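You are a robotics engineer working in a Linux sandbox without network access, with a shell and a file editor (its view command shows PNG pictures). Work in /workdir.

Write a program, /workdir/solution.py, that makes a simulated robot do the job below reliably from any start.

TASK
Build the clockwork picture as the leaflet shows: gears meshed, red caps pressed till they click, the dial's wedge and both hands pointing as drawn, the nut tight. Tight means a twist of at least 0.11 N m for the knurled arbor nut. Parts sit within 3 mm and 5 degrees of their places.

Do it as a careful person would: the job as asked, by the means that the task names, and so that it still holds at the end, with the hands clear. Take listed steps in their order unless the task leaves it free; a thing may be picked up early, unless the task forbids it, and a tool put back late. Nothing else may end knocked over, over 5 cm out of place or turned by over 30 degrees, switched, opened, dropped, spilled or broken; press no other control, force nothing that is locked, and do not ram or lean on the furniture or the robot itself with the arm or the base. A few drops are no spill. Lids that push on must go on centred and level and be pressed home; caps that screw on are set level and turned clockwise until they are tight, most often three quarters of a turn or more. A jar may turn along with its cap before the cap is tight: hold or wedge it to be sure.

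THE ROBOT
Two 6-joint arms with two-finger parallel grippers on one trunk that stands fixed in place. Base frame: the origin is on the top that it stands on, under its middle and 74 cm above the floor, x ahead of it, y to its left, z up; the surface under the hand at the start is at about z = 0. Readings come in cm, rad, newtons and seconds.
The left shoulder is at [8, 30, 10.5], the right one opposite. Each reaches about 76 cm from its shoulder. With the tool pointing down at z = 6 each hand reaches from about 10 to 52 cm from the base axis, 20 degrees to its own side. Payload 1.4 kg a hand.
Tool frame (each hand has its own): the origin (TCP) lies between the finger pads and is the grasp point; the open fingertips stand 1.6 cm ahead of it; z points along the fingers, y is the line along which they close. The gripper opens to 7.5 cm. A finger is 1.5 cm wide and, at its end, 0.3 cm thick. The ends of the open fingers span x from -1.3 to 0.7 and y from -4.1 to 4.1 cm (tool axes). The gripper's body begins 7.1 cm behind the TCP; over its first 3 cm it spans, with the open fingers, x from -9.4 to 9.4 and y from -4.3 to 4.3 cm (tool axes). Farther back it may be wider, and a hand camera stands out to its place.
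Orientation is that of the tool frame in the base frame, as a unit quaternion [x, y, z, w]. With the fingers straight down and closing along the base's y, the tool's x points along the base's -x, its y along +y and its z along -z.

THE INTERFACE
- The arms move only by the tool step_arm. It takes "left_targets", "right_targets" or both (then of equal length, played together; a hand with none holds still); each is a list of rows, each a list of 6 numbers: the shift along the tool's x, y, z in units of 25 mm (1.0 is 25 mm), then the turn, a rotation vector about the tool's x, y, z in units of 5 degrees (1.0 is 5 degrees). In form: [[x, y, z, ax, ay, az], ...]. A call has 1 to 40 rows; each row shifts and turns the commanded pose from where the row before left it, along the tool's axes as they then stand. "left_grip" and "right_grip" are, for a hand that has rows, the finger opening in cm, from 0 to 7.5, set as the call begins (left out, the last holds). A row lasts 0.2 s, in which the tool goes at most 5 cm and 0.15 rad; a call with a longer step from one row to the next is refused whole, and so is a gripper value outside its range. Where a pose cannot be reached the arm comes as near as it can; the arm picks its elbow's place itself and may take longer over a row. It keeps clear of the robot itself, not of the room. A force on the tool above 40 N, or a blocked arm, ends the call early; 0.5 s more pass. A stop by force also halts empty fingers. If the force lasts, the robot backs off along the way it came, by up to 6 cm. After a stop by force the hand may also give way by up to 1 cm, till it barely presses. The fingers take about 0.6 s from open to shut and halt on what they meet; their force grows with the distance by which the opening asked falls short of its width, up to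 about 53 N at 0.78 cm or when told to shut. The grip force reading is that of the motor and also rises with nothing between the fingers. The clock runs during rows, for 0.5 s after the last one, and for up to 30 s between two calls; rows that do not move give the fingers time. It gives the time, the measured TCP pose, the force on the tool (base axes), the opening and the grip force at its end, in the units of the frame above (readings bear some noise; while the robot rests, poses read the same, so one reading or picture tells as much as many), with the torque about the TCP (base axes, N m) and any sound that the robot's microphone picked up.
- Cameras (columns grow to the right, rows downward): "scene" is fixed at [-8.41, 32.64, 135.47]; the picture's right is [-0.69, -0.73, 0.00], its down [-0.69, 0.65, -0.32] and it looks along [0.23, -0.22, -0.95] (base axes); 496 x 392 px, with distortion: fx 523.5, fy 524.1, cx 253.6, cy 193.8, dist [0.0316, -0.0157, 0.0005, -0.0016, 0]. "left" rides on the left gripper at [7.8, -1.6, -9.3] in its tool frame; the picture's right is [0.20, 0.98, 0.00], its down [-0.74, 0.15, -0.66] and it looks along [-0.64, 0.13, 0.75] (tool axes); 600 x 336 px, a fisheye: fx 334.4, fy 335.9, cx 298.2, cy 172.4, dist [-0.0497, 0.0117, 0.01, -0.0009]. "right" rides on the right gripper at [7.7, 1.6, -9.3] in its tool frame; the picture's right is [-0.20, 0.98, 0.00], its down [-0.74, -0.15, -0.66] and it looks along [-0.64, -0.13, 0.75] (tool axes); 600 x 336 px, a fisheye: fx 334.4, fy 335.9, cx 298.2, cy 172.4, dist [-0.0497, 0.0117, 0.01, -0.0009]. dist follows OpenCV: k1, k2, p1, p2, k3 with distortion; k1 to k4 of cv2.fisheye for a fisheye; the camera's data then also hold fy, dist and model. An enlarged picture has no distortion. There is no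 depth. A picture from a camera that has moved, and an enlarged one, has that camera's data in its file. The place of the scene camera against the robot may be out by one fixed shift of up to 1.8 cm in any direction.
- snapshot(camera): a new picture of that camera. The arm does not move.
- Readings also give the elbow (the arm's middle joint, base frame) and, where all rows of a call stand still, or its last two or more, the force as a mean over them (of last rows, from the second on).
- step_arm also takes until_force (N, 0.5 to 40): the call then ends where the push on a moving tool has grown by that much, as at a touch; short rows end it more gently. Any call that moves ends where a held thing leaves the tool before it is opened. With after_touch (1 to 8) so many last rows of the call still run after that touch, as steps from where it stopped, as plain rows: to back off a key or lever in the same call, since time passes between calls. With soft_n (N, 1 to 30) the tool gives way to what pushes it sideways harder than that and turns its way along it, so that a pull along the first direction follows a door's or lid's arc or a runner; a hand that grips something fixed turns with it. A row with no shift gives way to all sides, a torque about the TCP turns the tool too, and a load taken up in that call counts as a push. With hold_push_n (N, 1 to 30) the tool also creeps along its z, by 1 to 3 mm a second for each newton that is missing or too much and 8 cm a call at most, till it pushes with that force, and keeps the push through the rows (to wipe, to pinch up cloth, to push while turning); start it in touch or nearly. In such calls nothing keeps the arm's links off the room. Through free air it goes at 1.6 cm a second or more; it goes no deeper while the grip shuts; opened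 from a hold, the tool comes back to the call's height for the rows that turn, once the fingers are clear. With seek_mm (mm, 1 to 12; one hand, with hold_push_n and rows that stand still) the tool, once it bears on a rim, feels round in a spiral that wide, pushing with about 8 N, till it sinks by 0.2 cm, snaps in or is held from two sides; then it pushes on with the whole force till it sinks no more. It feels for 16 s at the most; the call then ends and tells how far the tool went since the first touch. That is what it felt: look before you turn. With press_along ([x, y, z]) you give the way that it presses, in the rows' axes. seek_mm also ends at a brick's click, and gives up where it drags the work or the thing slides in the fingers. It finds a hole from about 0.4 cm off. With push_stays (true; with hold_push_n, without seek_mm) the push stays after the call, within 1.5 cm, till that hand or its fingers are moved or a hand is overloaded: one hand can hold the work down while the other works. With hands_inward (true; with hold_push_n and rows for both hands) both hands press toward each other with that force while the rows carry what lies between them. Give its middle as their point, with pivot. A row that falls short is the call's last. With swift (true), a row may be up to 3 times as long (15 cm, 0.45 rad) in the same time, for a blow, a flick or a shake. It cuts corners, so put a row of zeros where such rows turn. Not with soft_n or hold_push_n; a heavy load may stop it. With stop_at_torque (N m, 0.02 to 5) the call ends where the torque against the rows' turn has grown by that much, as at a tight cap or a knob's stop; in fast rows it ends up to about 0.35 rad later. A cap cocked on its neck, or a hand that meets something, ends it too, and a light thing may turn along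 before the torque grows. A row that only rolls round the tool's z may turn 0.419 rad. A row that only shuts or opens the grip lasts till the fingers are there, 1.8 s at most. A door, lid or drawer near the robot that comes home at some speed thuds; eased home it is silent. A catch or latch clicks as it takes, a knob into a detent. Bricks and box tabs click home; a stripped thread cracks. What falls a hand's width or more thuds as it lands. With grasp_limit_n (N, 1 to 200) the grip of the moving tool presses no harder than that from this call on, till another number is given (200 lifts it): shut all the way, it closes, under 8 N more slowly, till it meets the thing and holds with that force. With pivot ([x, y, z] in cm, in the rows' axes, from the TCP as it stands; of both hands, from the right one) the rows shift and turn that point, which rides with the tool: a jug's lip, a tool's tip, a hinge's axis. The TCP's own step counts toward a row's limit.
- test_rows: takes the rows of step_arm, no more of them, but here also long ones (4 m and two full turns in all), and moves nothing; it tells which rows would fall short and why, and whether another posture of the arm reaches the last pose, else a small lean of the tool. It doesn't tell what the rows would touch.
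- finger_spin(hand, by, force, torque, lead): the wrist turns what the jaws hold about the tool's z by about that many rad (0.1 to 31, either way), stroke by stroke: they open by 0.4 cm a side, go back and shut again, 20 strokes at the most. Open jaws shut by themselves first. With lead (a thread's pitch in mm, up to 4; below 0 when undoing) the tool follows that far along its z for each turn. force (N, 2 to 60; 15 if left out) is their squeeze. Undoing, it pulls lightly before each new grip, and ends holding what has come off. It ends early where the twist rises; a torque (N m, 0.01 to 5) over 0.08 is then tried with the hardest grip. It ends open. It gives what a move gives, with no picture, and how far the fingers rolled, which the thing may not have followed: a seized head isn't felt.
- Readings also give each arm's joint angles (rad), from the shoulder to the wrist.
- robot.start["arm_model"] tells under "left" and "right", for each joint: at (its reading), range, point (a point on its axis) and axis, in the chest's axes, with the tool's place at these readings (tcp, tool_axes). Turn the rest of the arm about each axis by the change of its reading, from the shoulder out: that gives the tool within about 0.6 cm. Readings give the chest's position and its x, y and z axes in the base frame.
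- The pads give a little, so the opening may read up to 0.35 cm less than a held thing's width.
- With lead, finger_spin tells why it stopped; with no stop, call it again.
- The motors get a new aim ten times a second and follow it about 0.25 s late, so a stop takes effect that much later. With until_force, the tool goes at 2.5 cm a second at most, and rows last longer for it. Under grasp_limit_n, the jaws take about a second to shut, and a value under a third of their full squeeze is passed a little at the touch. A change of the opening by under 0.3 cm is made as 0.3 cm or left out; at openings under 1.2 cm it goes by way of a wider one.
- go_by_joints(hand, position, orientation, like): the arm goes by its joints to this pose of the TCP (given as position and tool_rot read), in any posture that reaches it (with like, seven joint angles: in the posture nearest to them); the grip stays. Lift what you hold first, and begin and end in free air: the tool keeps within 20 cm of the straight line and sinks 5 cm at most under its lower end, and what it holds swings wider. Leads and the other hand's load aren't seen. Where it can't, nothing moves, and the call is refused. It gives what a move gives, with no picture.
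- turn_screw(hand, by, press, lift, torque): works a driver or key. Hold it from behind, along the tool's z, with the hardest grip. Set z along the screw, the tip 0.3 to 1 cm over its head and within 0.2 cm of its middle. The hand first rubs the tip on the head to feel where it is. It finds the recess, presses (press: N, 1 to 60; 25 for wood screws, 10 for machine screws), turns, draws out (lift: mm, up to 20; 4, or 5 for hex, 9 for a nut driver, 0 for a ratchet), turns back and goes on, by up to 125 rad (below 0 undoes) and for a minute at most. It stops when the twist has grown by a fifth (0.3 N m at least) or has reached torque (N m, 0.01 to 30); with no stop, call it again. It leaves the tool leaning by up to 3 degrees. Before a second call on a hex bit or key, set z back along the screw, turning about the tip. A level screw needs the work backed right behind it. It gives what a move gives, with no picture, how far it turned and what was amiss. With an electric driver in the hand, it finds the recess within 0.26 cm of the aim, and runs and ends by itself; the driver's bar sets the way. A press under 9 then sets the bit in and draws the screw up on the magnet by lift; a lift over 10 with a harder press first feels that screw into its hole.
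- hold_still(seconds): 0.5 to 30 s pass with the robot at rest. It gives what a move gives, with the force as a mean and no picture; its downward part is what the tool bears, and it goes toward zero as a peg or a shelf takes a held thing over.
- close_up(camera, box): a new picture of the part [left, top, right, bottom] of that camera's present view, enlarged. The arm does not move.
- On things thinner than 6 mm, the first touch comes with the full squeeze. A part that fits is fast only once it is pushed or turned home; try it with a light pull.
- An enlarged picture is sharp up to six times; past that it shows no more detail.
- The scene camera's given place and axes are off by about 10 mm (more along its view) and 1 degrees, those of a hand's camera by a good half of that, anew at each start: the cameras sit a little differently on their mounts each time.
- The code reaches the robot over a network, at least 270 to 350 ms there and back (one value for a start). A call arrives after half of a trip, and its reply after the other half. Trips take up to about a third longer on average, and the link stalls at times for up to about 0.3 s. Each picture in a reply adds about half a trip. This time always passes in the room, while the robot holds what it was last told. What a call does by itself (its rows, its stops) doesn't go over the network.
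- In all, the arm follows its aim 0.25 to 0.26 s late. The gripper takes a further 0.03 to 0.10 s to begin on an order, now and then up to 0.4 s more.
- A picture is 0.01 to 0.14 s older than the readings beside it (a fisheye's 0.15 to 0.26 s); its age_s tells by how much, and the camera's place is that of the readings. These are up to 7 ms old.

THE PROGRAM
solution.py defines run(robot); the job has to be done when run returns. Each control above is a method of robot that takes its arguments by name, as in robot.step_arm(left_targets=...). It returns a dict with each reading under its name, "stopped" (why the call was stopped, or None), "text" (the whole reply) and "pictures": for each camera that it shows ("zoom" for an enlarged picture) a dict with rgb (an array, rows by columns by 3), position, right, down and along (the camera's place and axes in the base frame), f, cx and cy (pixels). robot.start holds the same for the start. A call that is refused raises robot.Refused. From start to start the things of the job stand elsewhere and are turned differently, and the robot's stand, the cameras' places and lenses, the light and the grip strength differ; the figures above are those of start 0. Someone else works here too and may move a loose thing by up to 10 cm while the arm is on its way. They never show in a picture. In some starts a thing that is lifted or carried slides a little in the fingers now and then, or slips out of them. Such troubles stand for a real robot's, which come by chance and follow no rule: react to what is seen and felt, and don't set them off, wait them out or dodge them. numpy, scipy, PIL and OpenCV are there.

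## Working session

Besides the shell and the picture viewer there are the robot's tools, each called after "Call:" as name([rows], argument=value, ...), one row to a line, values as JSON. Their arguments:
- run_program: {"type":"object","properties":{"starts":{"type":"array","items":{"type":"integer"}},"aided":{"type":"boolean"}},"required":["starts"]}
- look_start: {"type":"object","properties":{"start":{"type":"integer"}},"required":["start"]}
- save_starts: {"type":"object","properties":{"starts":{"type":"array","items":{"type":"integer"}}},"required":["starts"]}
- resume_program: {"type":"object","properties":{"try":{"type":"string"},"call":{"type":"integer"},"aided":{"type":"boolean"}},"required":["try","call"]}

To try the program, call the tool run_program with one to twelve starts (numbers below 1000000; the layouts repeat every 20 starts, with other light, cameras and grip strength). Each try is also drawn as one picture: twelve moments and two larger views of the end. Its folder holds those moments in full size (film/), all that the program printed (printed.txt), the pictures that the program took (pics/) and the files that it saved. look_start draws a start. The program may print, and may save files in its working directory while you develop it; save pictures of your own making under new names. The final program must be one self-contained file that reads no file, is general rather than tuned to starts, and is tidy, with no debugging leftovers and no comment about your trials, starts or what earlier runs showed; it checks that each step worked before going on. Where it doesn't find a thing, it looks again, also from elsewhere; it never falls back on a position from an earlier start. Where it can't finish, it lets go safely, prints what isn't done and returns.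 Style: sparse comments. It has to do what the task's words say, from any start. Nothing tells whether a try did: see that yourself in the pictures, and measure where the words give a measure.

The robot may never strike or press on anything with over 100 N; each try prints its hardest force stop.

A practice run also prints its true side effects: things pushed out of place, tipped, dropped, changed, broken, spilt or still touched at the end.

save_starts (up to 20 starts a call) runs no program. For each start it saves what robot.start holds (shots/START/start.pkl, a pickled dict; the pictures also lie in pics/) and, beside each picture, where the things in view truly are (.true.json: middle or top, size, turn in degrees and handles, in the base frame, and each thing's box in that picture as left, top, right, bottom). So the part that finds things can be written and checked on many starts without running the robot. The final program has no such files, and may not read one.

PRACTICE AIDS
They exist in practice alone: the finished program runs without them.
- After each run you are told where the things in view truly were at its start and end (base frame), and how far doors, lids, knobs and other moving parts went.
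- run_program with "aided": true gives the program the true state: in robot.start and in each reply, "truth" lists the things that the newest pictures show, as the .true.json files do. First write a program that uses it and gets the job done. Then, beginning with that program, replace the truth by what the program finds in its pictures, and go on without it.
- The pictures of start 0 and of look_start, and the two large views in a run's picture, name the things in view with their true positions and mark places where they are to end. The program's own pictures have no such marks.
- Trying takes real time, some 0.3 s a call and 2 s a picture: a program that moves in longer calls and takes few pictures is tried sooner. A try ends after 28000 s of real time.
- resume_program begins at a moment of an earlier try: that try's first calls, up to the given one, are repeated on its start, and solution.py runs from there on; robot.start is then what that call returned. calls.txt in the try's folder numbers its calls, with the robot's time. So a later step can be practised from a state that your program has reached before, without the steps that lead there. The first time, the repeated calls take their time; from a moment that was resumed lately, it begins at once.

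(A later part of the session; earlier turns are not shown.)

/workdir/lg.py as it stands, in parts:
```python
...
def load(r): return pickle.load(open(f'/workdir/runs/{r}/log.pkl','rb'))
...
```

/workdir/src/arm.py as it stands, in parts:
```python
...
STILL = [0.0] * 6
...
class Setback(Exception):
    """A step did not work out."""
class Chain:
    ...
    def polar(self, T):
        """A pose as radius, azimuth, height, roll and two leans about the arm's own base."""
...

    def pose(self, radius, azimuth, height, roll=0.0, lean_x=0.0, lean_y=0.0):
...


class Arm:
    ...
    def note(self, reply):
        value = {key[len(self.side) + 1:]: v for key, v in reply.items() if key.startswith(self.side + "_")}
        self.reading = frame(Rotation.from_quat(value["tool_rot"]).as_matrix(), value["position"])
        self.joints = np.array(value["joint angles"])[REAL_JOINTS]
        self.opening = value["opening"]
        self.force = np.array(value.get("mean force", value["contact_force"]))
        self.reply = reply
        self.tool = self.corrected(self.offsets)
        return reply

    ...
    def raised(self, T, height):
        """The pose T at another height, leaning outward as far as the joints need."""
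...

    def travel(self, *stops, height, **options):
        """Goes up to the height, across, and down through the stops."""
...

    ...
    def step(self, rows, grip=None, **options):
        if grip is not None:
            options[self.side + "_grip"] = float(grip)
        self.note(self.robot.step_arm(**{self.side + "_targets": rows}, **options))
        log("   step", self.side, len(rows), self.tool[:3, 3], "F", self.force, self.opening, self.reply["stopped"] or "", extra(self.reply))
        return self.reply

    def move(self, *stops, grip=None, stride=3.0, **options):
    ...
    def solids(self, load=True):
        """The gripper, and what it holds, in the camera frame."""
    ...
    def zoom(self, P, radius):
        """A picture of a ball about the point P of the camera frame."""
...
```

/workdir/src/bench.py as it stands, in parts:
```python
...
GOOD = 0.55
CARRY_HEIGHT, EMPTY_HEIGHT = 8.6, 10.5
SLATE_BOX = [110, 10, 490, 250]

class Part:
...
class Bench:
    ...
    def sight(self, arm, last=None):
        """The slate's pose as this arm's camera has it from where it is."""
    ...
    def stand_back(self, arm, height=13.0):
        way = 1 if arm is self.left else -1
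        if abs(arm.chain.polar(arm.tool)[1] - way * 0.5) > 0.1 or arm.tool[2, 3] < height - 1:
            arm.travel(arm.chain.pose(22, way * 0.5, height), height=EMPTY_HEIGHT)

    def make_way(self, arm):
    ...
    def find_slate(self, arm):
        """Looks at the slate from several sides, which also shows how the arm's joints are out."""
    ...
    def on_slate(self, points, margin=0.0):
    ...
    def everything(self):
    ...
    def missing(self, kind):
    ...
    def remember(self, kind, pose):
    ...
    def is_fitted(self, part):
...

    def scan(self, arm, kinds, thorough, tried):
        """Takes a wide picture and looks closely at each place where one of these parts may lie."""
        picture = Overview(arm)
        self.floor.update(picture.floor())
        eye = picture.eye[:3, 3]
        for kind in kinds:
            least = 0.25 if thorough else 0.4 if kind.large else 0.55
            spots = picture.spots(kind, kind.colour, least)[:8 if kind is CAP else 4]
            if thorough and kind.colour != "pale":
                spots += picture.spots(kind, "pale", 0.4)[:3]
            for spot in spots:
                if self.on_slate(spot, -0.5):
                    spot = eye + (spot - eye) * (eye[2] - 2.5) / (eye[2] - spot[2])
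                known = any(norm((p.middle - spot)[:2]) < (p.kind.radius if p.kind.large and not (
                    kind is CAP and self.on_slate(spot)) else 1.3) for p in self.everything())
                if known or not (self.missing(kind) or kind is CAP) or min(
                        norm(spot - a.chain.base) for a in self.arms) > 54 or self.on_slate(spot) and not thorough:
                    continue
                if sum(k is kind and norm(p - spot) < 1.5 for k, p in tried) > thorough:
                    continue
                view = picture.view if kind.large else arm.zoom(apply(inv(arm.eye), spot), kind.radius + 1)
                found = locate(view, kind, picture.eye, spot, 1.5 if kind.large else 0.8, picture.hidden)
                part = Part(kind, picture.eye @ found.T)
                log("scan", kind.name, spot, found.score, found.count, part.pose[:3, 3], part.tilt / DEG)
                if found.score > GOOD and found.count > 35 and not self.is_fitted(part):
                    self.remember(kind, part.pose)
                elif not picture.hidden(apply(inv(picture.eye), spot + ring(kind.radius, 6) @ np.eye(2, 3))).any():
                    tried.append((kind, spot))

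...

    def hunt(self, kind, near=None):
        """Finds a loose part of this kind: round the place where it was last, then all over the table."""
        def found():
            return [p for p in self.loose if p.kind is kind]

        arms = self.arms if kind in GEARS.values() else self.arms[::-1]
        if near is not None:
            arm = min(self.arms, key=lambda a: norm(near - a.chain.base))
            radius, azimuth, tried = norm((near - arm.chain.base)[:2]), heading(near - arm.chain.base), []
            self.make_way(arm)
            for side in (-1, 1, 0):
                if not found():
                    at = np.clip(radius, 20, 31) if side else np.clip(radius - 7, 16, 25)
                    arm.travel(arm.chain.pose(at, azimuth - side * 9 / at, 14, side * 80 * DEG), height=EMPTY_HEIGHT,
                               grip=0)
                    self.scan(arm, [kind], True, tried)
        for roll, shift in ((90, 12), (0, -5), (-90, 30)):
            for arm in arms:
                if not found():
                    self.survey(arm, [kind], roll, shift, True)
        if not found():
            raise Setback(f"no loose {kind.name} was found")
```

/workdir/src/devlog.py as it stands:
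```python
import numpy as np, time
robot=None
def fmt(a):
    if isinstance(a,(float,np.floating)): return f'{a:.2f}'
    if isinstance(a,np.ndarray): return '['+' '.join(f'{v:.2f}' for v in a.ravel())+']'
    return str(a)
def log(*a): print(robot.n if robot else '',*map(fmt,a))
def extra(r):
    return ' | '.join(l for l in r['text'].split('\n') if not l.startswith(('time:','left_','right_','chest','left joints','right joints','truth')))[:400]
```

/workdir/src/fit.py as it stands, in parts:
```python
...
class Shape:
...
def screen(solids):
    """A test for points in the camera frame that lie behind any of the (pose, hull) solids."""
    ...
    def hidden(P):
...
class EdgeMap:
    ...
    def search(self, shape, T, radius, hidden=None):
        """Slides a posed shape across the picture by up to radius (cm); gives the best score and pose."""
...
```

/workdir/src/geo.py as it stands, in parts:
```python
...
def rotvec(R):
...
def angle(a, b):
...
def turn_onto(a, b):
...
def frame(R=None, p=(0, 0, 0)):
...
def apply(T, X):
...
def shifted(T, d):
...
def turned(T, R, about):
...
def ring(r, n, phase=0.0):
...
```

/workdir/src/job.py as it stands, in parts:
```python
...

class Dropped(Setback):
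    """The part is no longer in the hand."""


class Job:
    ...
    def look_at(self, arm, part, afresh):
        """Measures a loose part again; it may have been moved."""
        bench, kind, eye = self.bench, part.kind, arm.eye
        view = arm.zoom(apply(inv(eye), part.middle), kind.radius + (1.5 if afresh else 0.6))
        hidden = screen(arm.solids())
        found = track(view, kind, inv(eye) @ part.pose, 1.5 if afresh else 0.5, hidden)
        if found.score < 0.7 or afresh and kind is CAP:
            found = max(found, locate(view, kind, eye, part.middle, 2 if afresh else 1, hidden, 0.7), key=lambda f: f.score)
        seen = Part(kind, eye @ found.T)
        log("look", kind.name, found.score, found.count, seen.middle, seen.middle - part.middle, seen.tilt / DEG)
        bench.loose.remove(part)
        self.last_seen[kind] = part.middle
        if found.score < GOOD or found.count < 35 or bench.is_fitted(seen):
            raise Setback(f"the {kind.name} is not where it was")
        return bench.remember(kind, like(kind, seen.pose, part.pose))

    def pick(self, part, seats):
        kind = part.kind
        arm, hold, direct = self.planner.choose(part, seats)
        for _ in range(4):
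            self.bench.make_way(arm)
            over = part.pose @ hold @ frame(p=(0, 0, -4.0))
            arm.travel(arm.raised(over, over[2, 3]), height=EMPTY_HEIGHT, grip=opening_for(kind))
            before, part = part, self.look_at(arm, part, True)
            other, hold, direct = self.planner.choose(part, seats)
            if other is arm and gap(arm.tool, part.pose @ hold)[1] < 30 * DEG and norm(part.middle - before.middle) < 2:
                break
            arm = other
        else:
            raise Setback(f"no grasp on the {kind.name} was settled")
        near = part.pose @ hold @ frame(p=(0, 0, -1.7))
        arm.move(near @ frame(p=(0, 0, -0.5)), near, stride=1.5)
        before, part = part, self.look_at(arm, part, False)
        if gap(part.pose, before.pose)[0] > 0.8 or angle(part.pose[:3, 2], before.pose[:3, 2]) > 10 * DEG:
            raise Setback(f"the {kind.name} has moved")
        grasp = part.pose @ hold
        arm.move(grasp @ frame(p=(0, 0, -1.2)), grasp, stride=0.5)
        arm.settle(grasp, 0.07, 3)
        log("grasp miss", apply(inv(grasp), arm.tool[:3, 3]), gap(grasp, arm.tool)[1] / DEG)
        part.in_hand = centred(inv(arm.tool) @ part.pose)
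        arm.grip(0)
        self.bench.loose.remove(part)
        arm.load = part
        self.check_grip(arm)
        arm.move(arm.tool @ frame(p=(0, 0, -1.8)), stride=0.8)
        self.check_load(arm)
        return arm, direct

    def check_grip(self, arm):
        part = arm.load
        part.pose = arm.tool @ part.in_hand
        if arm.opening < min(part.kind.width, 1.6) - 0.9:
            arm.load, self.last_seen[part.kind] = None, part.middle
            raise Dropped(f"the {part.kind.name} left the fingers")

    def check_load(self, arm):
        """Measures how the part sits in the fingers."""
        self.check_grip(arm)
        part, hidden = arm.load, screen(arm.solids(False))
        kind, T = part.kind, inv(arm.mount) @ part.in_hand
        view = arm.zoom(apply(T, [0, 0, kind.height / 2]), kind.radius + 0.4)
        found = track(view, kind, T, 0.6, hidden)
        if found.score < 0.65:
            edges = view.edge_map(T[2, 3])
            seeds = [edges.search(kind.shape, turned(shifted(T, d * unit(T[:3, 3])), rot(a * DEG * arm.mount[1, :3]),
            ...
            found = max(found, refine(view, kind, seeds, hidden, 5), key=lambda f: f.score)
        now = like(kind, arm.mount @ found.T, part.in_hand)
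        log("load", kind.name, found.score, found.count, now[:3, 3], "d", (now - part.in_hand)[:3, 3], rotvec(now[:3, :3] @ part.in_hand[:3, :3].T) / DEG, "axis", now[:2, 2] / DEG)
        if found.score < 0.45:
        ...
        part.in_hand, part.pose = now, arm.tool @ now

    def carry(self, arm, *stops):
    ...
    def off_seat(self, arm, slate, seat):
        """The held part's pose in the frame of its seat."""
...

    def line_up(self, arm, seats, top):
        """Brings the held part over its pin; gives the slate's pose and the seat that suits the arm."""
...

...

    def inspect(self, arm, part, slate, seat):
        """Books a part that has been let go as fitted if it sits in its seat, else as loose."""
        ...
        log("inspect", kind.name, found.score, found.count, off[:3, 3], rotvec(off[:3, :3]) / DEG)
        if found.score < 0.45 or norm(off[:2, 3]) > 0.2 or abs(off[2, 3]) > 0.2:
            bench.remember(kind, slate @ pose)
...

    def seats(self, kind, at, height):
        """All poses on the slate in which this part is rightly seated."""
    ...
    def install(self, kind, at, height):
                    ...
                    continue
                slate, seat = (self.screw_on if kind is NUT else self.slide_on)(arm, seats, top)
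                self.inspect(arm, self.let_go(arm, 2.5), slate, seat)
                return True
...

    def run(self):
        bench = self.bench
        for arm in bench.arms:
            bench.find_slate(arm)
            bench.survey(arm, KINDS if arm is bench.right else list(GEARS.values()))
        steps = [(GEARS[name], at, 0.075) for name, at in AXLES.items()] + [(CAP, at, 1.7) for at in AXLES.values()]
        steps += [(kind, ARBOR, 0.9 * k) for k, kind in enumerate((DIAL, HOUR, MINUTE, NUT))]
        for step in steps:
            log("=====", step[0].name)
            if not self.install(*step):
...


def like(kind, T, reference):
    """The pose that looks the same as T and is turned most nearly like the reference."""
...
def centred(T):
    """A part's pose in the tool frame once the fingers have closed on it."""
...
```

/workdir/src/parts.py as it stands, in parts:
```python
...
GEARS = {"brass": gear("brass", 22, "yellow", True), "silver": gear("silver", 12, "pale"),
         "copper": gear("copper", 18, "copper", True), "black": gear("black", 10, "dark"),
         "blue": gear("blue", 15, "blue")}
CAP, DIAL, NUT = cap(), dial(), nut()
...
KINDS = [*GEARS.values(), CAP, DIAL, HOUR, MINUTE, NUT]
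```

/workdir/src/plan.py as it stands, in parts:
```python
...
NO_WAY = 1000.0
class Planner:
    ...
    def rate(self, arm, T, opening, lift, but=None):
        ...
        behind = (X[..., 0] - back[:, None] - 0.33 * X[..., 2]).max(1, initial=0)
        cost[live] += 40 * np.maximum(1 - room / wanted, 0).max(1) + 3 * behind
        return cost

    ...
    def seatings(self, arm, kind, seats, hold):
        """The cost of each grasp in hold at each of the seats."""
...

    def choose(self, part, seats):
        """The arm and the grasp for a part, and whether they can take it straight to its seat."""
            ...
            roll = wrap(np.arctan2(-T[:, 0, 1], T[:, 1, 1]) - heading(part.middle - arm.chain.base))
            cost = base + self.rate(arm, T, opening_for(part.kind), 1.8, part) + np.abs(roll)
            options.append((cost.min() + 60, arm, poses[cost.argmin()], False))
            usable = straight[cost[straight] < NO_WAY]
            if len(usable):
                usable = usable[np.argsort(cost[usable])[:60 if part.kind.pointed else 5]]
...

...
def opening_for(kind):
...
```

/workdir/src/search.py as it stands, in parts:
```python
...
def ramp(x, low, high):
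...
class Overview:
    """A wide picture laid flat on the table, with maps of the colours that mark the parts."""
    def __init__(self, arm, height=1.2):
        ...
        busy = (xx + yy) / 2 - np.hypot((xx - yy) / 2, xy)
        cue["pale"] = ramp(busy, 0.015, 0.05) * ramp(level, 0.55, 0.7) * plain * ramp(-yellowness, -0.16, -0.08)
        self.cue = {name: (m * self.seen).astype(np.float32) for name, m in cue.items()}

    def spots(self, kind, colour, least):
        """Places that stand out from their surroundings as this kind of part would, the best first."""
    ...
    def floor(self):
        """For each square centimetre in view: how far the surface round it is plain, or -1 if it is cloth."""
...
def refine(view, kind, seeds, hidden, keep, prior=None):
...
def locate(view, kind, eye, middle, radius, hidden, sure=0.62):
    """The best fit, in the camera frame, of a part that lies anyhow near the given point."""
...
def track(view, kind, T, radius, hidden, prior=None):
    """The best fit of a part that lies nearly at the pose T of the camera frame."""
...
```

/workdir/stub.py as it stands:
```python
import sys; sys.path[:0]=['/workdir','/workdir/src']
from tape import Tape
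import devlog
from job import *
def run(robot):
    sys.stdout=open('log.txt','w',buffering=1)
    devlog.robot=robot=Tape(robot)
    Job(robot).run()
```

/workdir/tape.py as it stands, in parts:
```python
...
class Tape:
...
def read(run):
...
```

View /workdir/v/a.png

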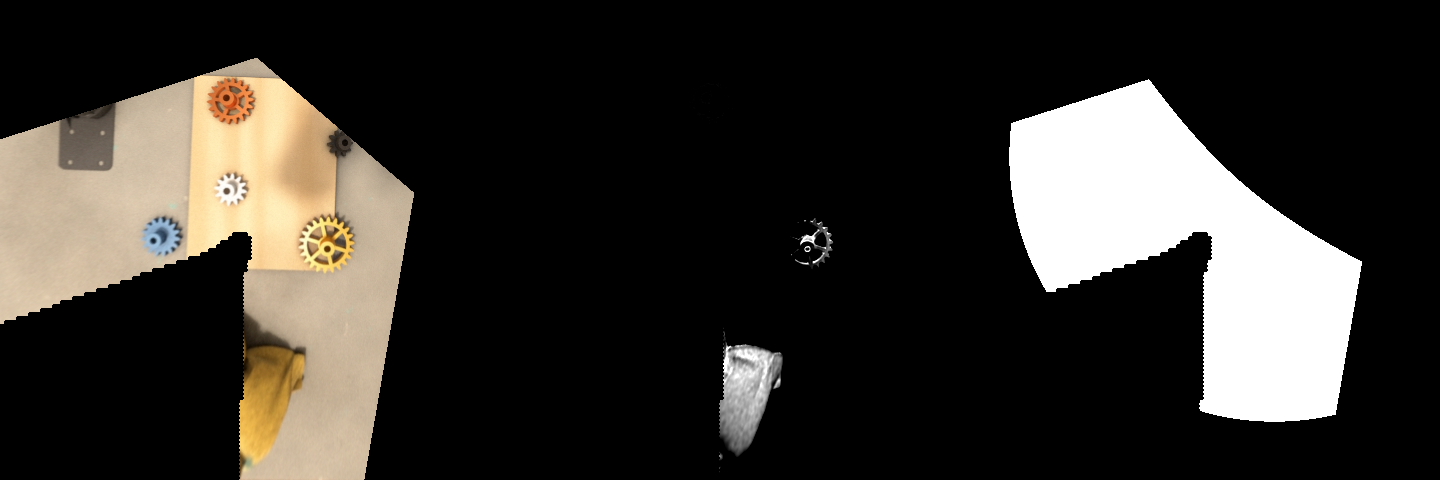

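```bash
cd /workdir && python - <<'E'
import re
def sub(f,a,b,n=1):
    s=open(f).read(); assert a in s,(f,a); open(f,'w').write(s.replace(a,b,n))
# arm
sub('src/arm.py','''        self.reply = reply
''','''        self.reply, self.heard = reply, str(reply.get("heard", ""))
''')
# search
sub('src/search.py','''        cue["pale"] = ramp(busy, 0.015, 0.05) * ramp(level, 0.55, 0.7) * plain * ramp(-yellowness, -0.16, -0.08)
''','''        cue["busy"] = ramp(busy, 0.015, 0.05)
        cue["pale"] = cue["busy"] * ramp(level, 0.55, 0.7) * plain * ramp(-yellowness, -0.16, -0.08)
''')
# bench
sub('src/bench.py','''        if abs(arm.chain.polar(arm.tool)[1] - way * 0.5) > 0.1 or arm.tool[2, 3] < height - 1:
            arm.travel(arm.chain.pose(22, way * 0.5, height), height=EMPTY_HEIGHT)
''','''        if abs(arm.chain.polar(arm.tool)[1] - way * 0.3) > 0.1 or arm.tool[2, 3] < height - 1:
            arm.travel(arm.chain.pose(21, way * 0.3, height), height=EMPTY_HEIGHT)
''')
s=open('src/bench.py').read()
s=s[:s.index('    def scan(')]+'''    def identify(self, arm, picture, kind, spot):
        """The part of this kind that lies near the spot, if there is one."""
        found = Fit(None)
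        if kind.large:
            found = locate(picture.view, kind, picture.eye, spot, 1.5, picture.hidden)
            log("wide", kind.name, spot, found.score, found.count)
            if found.score < 0.37:
                return None
            spot = Part(kind, picture.eye @ found.T).middle
        if found.score < 0.68:
            view = arm.zoom(apply(inv(picture.eye), spot), kind.radius + 1)
            found = locate(view, kind, picture.eye, spot, 0.8, picture.hidden)
        part = Part(kind, picture.eye @ found.T)
        log("scan", kind.name, spot, found.score, found.count, part.pose[:3, 3], part.tilt / DEG)
        return part if found.score > GOOD and found.count > 35 and not self.is_fitted(part) else None

    def scan(self, arm, kinds, thorough, tried):
        """Takes a wide picture and looks closely at each place where one of these parts may lie."""
        picture = Overview(arm)
        self.floor.update(picture.floor())
        eye = picture.eye[:3, 3]
        proposals = [(kind, spot) for kind in kinds for spot in picture.spots(
            kind, kind.colour, 0.25 if thorough else 0.4 if kind.large else 0.55)[:8 if kind is CAP else 4]]
        proposals += [(kind, spot) for kind in kinds if thorough or kind.large
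                      for spot in picture.spots(kind, "busy", 0.35)[:6]]
        for kind, spot in proposals:
            if self.on_slate(spot, -0.5):
                spot = eye + (spot - eye) * (eye[2] - 2.5) / (eye[2] - spot[2])
            known = any(norm((p.middle - spot)[:2]) < (p.kind.radius if p.kind.large and not (
                kind is CAP and self.on_slate(spot)) else 1.3) for p in self.everything())
            distance = min(norm(spot - a.chain.base) for a in self.arms)
            if known or not (self.missing(kind) or kind is CAP) or not 11 < distance < 54 or norm(spot) < 10:
                continue
            if self.on_slate(spot) and not thorough or sum(k is kind and norm(p - spot) < 1.5 for k, p in tried) > 1:
                continue
            part = self.identify(arm, picture, kind, spot)
            if part:
                self.remember(kind, part.pose)
            elif not picture.hidden(apply(inv(picture.eye), spot + ring(kind.radius, 6) @ np.eye(2, 3))).any():
                tried.append((kind, spot))

    @property
    def wall(self):
        """The y beyond which the room's side wall may stand."""
        return self.slate[1, 3] - WALL_DISTANCE

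    def watch(self, arm, radius, azimuth, roll):
        """Brings the camera over the table, short of the wall."""
        azimuth = max(azimuth, np.arcsin(np.clip((self.wall + 12 - arm.chain.base[1]) / radius, -1, 1)))
        arm.travel(arm.chain.pose(radius, azimuth, 14, roll), height=EMPTY_HEIGHT, grip=0)

    def survey(self, arm, kinds, roll=90, shift=0, thorough=False):
        way, tried = 1 if arm is self.left else -1, []
        self.make_way(arm)
        for azimuth in np.arange(-55, 70, 28) + shift:
            self.watch(arm, 28 if roll else 24, way * azimuth * DEG, way * roll * DEG)
            self.scan(arm, kinds, thorough, tried)
            if any(p.kind in kinds for p in self.loose) if thorough else azimuth > 0 and not any(map(self.missing, kinds)):
                return
            if arm.tool[1, 3] < self.wall + 13:
                return

'''+s[s.index('    def hunt('):]
s=s.replace('''                    arm.travel(arm.chain.pose(at, azimuth - side * 9 / at, 14, side * 80 * DEG), height=EMPTY_HEIGHT,
                               grip=0)
''','''                    self.watch(arm, at, azimuth - side * 9 / at, side * 80 * DEG)
''').replace('SLATE_BOX =','WALL_DISTANCE = 64.0\nSLATE_BOX =')
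open('src/bench.py','w').write(s)
# plan
sub('src/plan.py','''        cost[live] += 40 * np.maximum(1 - room / wanted, 0).max(1) + 3 * behind
''','''        beside = (self.bench.wall + 2 - X[..., 1]).max(1, initial=0)
        cost[live] += 40 * np.maximum(1 - room / wanted, 0).max(1) + 3 * (behind + beside)
''')
sub('src/plan.py','''    def choose(self, part, seats):''','''    def choose(self, part, seats, ready=None):''')
sub('src/plan.py','''1.8, part) + np.abs(roll)
''','''1.8, part) + np.abs(roll)
            if ready:
                cost += 5 * norm(rotvec(T[:, :3, :3] @ arm.tool[:3, :3].T), axis=1) if arm is ready else 8
''')
s=open('src/job.py').read()
a=s.index('    def pick('); b=s.index('    def check_grip(')
s=s[:a]+'''    def pick(self, part, seats):
        kind = part.kind
        arm, hold, direct = self.planner.choose(part, seats)
        for _ in range(5):
            self.bench.make_way(arm)
            over = part.pose @ hold @ frame(p=(0, 0, -4.0))
            arm.travel(arm.raised(over, over[2, 3]), height=EMPTY_HEIGHT, grip=opening_for(kind))
            before, part = part, self.look_at(arm, part, True)
            other, hold, direct = self.planner.choose(part, seats, arm)
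            if other is arm and gap(arm.tool, part.pose @ hold)[1] < 35 * DEG and norm(part.middle - before.middle) < 2:
                break
            arm = other
        else:
            raise Setback(f"no grasp on the {kind.name} was settled")
        near = part.pose @ hold @ frame(p=(0, 0, -1.7))
        arm.move(near @ frame(p=(0, 0, -0.8)), near, stride=1.5)
        before, part = part, self.look_at(arm, part, False)
        if gap(part.pose, before.pose)[0] > 0.8 or angle(part.pose[:3, 2], before.pose[:3, 2]) > 10 * DEG:
            raise Setback(f"the {kind.name} has moved")
        grasp = part.pose @ hold
        if not arm.move(grasp @ frame(p=(0, 0, -1.2)), grasp, stride=0.4, until_force=7):
            arm.move(arm.tool @ frame(p=(0, 0, -0.15)))
        miss = apply(inv(grasp), arm.tool[:3, 3])
        log("grasp miss", miss, gap(grasp, arm.tool)[1] / DEG)
        if miss[2] < -0.95:
            raise Setback(f"the fingers do not get round the {kind.name}")
        if abs(miss[0]) > 0.15:
            arm.move(arm.tool @ frame(p=(-miss[0], 0, 0)))
        part.in_hand = centred(inv(arm.tool) @ part.pose)
        arm.grip(0)
        self.bench.loose.remove(part)
        arm.load = part
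        self.check_grip(arm)
        arm.move(arm.tool @ frame(p=(0, 0, -1.8)), stride=0.8)
        self.check_load(arm)
        return arm, direct

'''+s[b:]
s=s.replace('''        seen = Part(kind, eye @ found.T)
        log("look"''','''        seen = Part(kind, eye @ found.T)
        if kind is CAP and seen.tilt < 7 * DEG:
            level = inv(eye) @ turned(seen.pose, turn_onto(seen.pose[:3, 2], UP), seen.middle)
            seen.pose = eye @ refine(view, kind, [Fit(level)], hidden, 1, (level, NO_TURN)).T
        log("look"''')
s=s.replace('''        now = like(kind, arm.mount @ found.T, part.in_hand)
''','''        if kind is CAP and angle(found.T[:3, 2], T[:3, 2]) < 6 * DEG:
            log("free", found.score, (arm.mount @ found.T)[:3, 3], (arm.mount @ found.T)[:2, 2] / DEG)
            found = track(view, kind, T, 0.6, hidden, (T, NO_TURN))
        now = like(kind, arm.mount @ found.T, part.in_hand)
''')
s=s.replace('''class Dropped(''','''NO_TURN = np.diag([0, 0, 0, 1e7, 1e7, 1e7])


class Dropped(''')
a=s.index('    def line_up('); b=s.index('    def inspect(')
s=s[:a]+'''    def measure(self, arm, slate, seat):
        slate = self.bench.sight(arm, slate)
        self.check_load(arm)
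        return slate, self.off_seat(arm, slate, seat)

    def over(self, arm, slate, seat, height):
        """The tool pose that holds the part this high over its seat."""
        return slate @ shifted(seat, UP * height) @ inv(arm.load.in_hand)

    def line_up(self, arm, seats, top):
        """Brings the held part over its pin; gives the slate's pose and the seat that suits the arm."""
        part = arm.load
        costs = self.planner.seatings(arm, part.kind, seats, inv(part.in_hand)[None])[0]
        if costs.min() >= NO_WAY:
            raise Setback(f"the {part.kind.name} cannot be seated as it is held")
        seat, slate = seats[costs.argmin()], None
        rise = top - seat[2, 3]
        start = self.over(arm, self.bench.slate, seat, rise + 1.4)
        self.carry(arm, arm.raised(start, start[2, 3]))
        for _ in range(6):
            slate, off = self.measure(arm, slate, seat)
            aside, turn = norm(off[:2, 3]), norm(rotvec(off[:3, :3]))
            if aside < 0.15 and off[2, 3] < rise + 0.7 and turn < 1.5 * DEG:
                return slate, seat
            if aside > 1.5:
                self.carry(arm, self.over(arm, slate, seat, rise + 1.0))
            else:
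                arm.move(*(self.over(arm, slate, seat, rise + h) for h in (0.9, 0.45)), stride=0.4, until_force=12)
        raise Setback(f"the {part.kind.name} does not line up")

    def lower(self, arm, slate, seat, hop, height):
        """Lifts the held part by hop, centres it and lets it down to the height, or till it touches."""
        now = self.off_seat(arm, slate, seat)[2, 3]
        stops = [shifted(arm.tool, slate[:3, 2] * hop)] if hop else []
        stops += [self.over(arm, slate, seat, h) for h in (now + hop - 0.1, height)]
        arm.move(*stops, stride=0.25, until_force=8)

    def push(self, arm, slate, force, rows=6, **options):
        down = (-slate[:3, 2] @ arm.tool[:3, :3]).tolist()
        arm.step([STILL] * rows, hold_push_n=force, press_along=down, **options)

    def slide_on(self, arm, seats, top, home):
        """Lets the held part down its pin until it is less than home over its seat."""
        slate, seat = self.line_up(arm, seats, top)
        for attempt in range(9):
            if attempt % 3 == 2:
                self.push(arm, slate, 10, seek_mm=5)
            else:
                self.lower(arm, slate, seat, 0.45 if attempt else 0, home - 0.3)
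            self.off_seat(arm, slate, seat)
            slate, off = self.measure(arm, slate, seat)
            log("PECK", arm.load.kind.name, attempt, off[:3, 3], apply(slate @ seat, off[:3, 3] * [1, 1, 0]) @ arm.tool[:3, :3] - apply(slate @ seat, [0, 0, 0]) @ arm.tool[:3, :3], arm.heard)
            if off[2, 3] < home and norm(off[:2, 3]) < 0.3:
                return slate, seat
            if norm(off[:2, 3]) > 0.6 or angle(off[:3, 2], UP) > 6 * DEG:
                break
        raise Setback(f"the {arm.load.kind.name} does not go on")

    def snap_on(self, arm, seats, top):
        slate, seat = self.slide_on(arm, seats, top, 0.4)
        for force in (15, 22, 30):
            self.push(arm, slate, force)
            if "snap" in arm.heard:
                break
        log("SNAP", force, arm.heard)
        self.measure(arm, slate, seat)
        return slate, seat

    def screw_on(self, arm, seats, top):
        slate, seat = self.line_up(arm, seats, top)
        self.lower(arm, slate, seat, 0, 0.3)
        slate, off = self.measure(arm, slate, seat)
        self.push(arm, slate, 5)
        slate, off = self.measure(arm, slate, seat)
        for _ in range(6):
            arm.note(self.robot.finger_spin(hand=arm.side, by=12, force=25, torque=0.16, lead=0.8))
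            log("spin", arm.tool[:3, 3], arm.force, arm.opening, arm.reply["stopped"], extra(arm.reply))
            slate = self.bench.sight(arm, slate)
            arm.load.in_hand = inv(arm.tool) @ slate @ shifted(seat, UP * self.off_seat(arm, slate, seat)[2, 3])
            found = locate(arm.zoom(apply(inv(arm.mount), arm.load.in_hand[:3, 3]), 1.8), NUT, arm.eye,
                           apply(arm.tool @ arm.load.in_hand, [0, 0, 0.6]), 0.6, screen(arm.solids(False)))
            arm.load.in_hand = arm.mount @ found.T
            log("nut", found.score, arm.load.in_hand[:3, 3])
            self.off_seat(arm, slate, seat)
            if arm.reply["stopped"]:
                break
        return slate, seat

'''+s[b:]
s=s.replace('''        if found.score < 0.45 or norm(off[:2, 3]) > 0.2 or abs(off[2, 3]) > 0.2:''','''        if found.score < 0.45 or norm(off[:2, 3]) > 0.3 or abs(off[2, 3]) > (0.4 if kind is CAP else 0.2):''')
s=s.replace('''                slate, seat = (self.screw_on if kind is NUT else self.slide_on)(arm, seats, top)
''','''                if kind in (CAP, NUT):
                    slate, seat = (self.screw_on if kind is NUT else self.snap_on)(arm, seats, top)
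                else:
                    slate, seat = self.slide_on(arm, seats, top, 0.15)
''')
s=s.replace('''    def run(self):
        bench = self.bench
        for arm in bench.arms:
            bench.find_slate(arm)
            bench.survey(arm, KINDS if arm is bench.right else list(GEARS.values()))
''','''    def run(self, only=KINDS):
        bench = self.bench
        for arm in bench.arms:
            bench.find_slate(arm)
            kinds = [kind for kind in KINDS if (kind in GEARS.values()) == (arm is bench.left)]
            if set(kinds) & set(only):
                bench.survey(arm, kinds)
''').replace('''        for step in steps:
''','''        for step in [s for s in steps if s[0] in only]:
''')
open('src/job.py','w').write(s)
open('stub.py','w').write('''import sys,os; sys.path[:0]=['/workdir','/workdir/src']
from tape import Tape
import devlog
from job import *
def run(robot):
    sys.stdout=open('log.txt','w',buffering=1)
    devlog.robot=robot=Tape(robot)
    mode=int(os.getcwd().split('start')[-1].split('_')[0])//1000
    Job(robot).run({1:KINDS[:5],2:[CAP],3:KINDS[6:],4:[NUT]}.get(mode,KINDS))
''')
s=open('src/devlog.py').read()
s=s[:s.index('def extra')]+'''def extra(r):
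    return ' | '.join(l[:150] for l in r['text'].split('\\n') if not l.startswith(('time:','left_','right_','chest','left joints','right joints','truth','stopped in','hardest','stops so')))[:300]+' t=%.0f'%r['time']
'''
open('src/devlog.py','w').write(s)
sub('src/arm.py','self.reply["stopped"] or ""','(self.reply["stopped"] or "").split(";")[0].replace("the force on the tool changed by as much as was asked", "touch")')
E
cp stub.py solution.py; python - <<'E'
import sys; sys.path[:0]=['/workdir','/workdir/src']
from job import *
E
```

```text
(no output)
```

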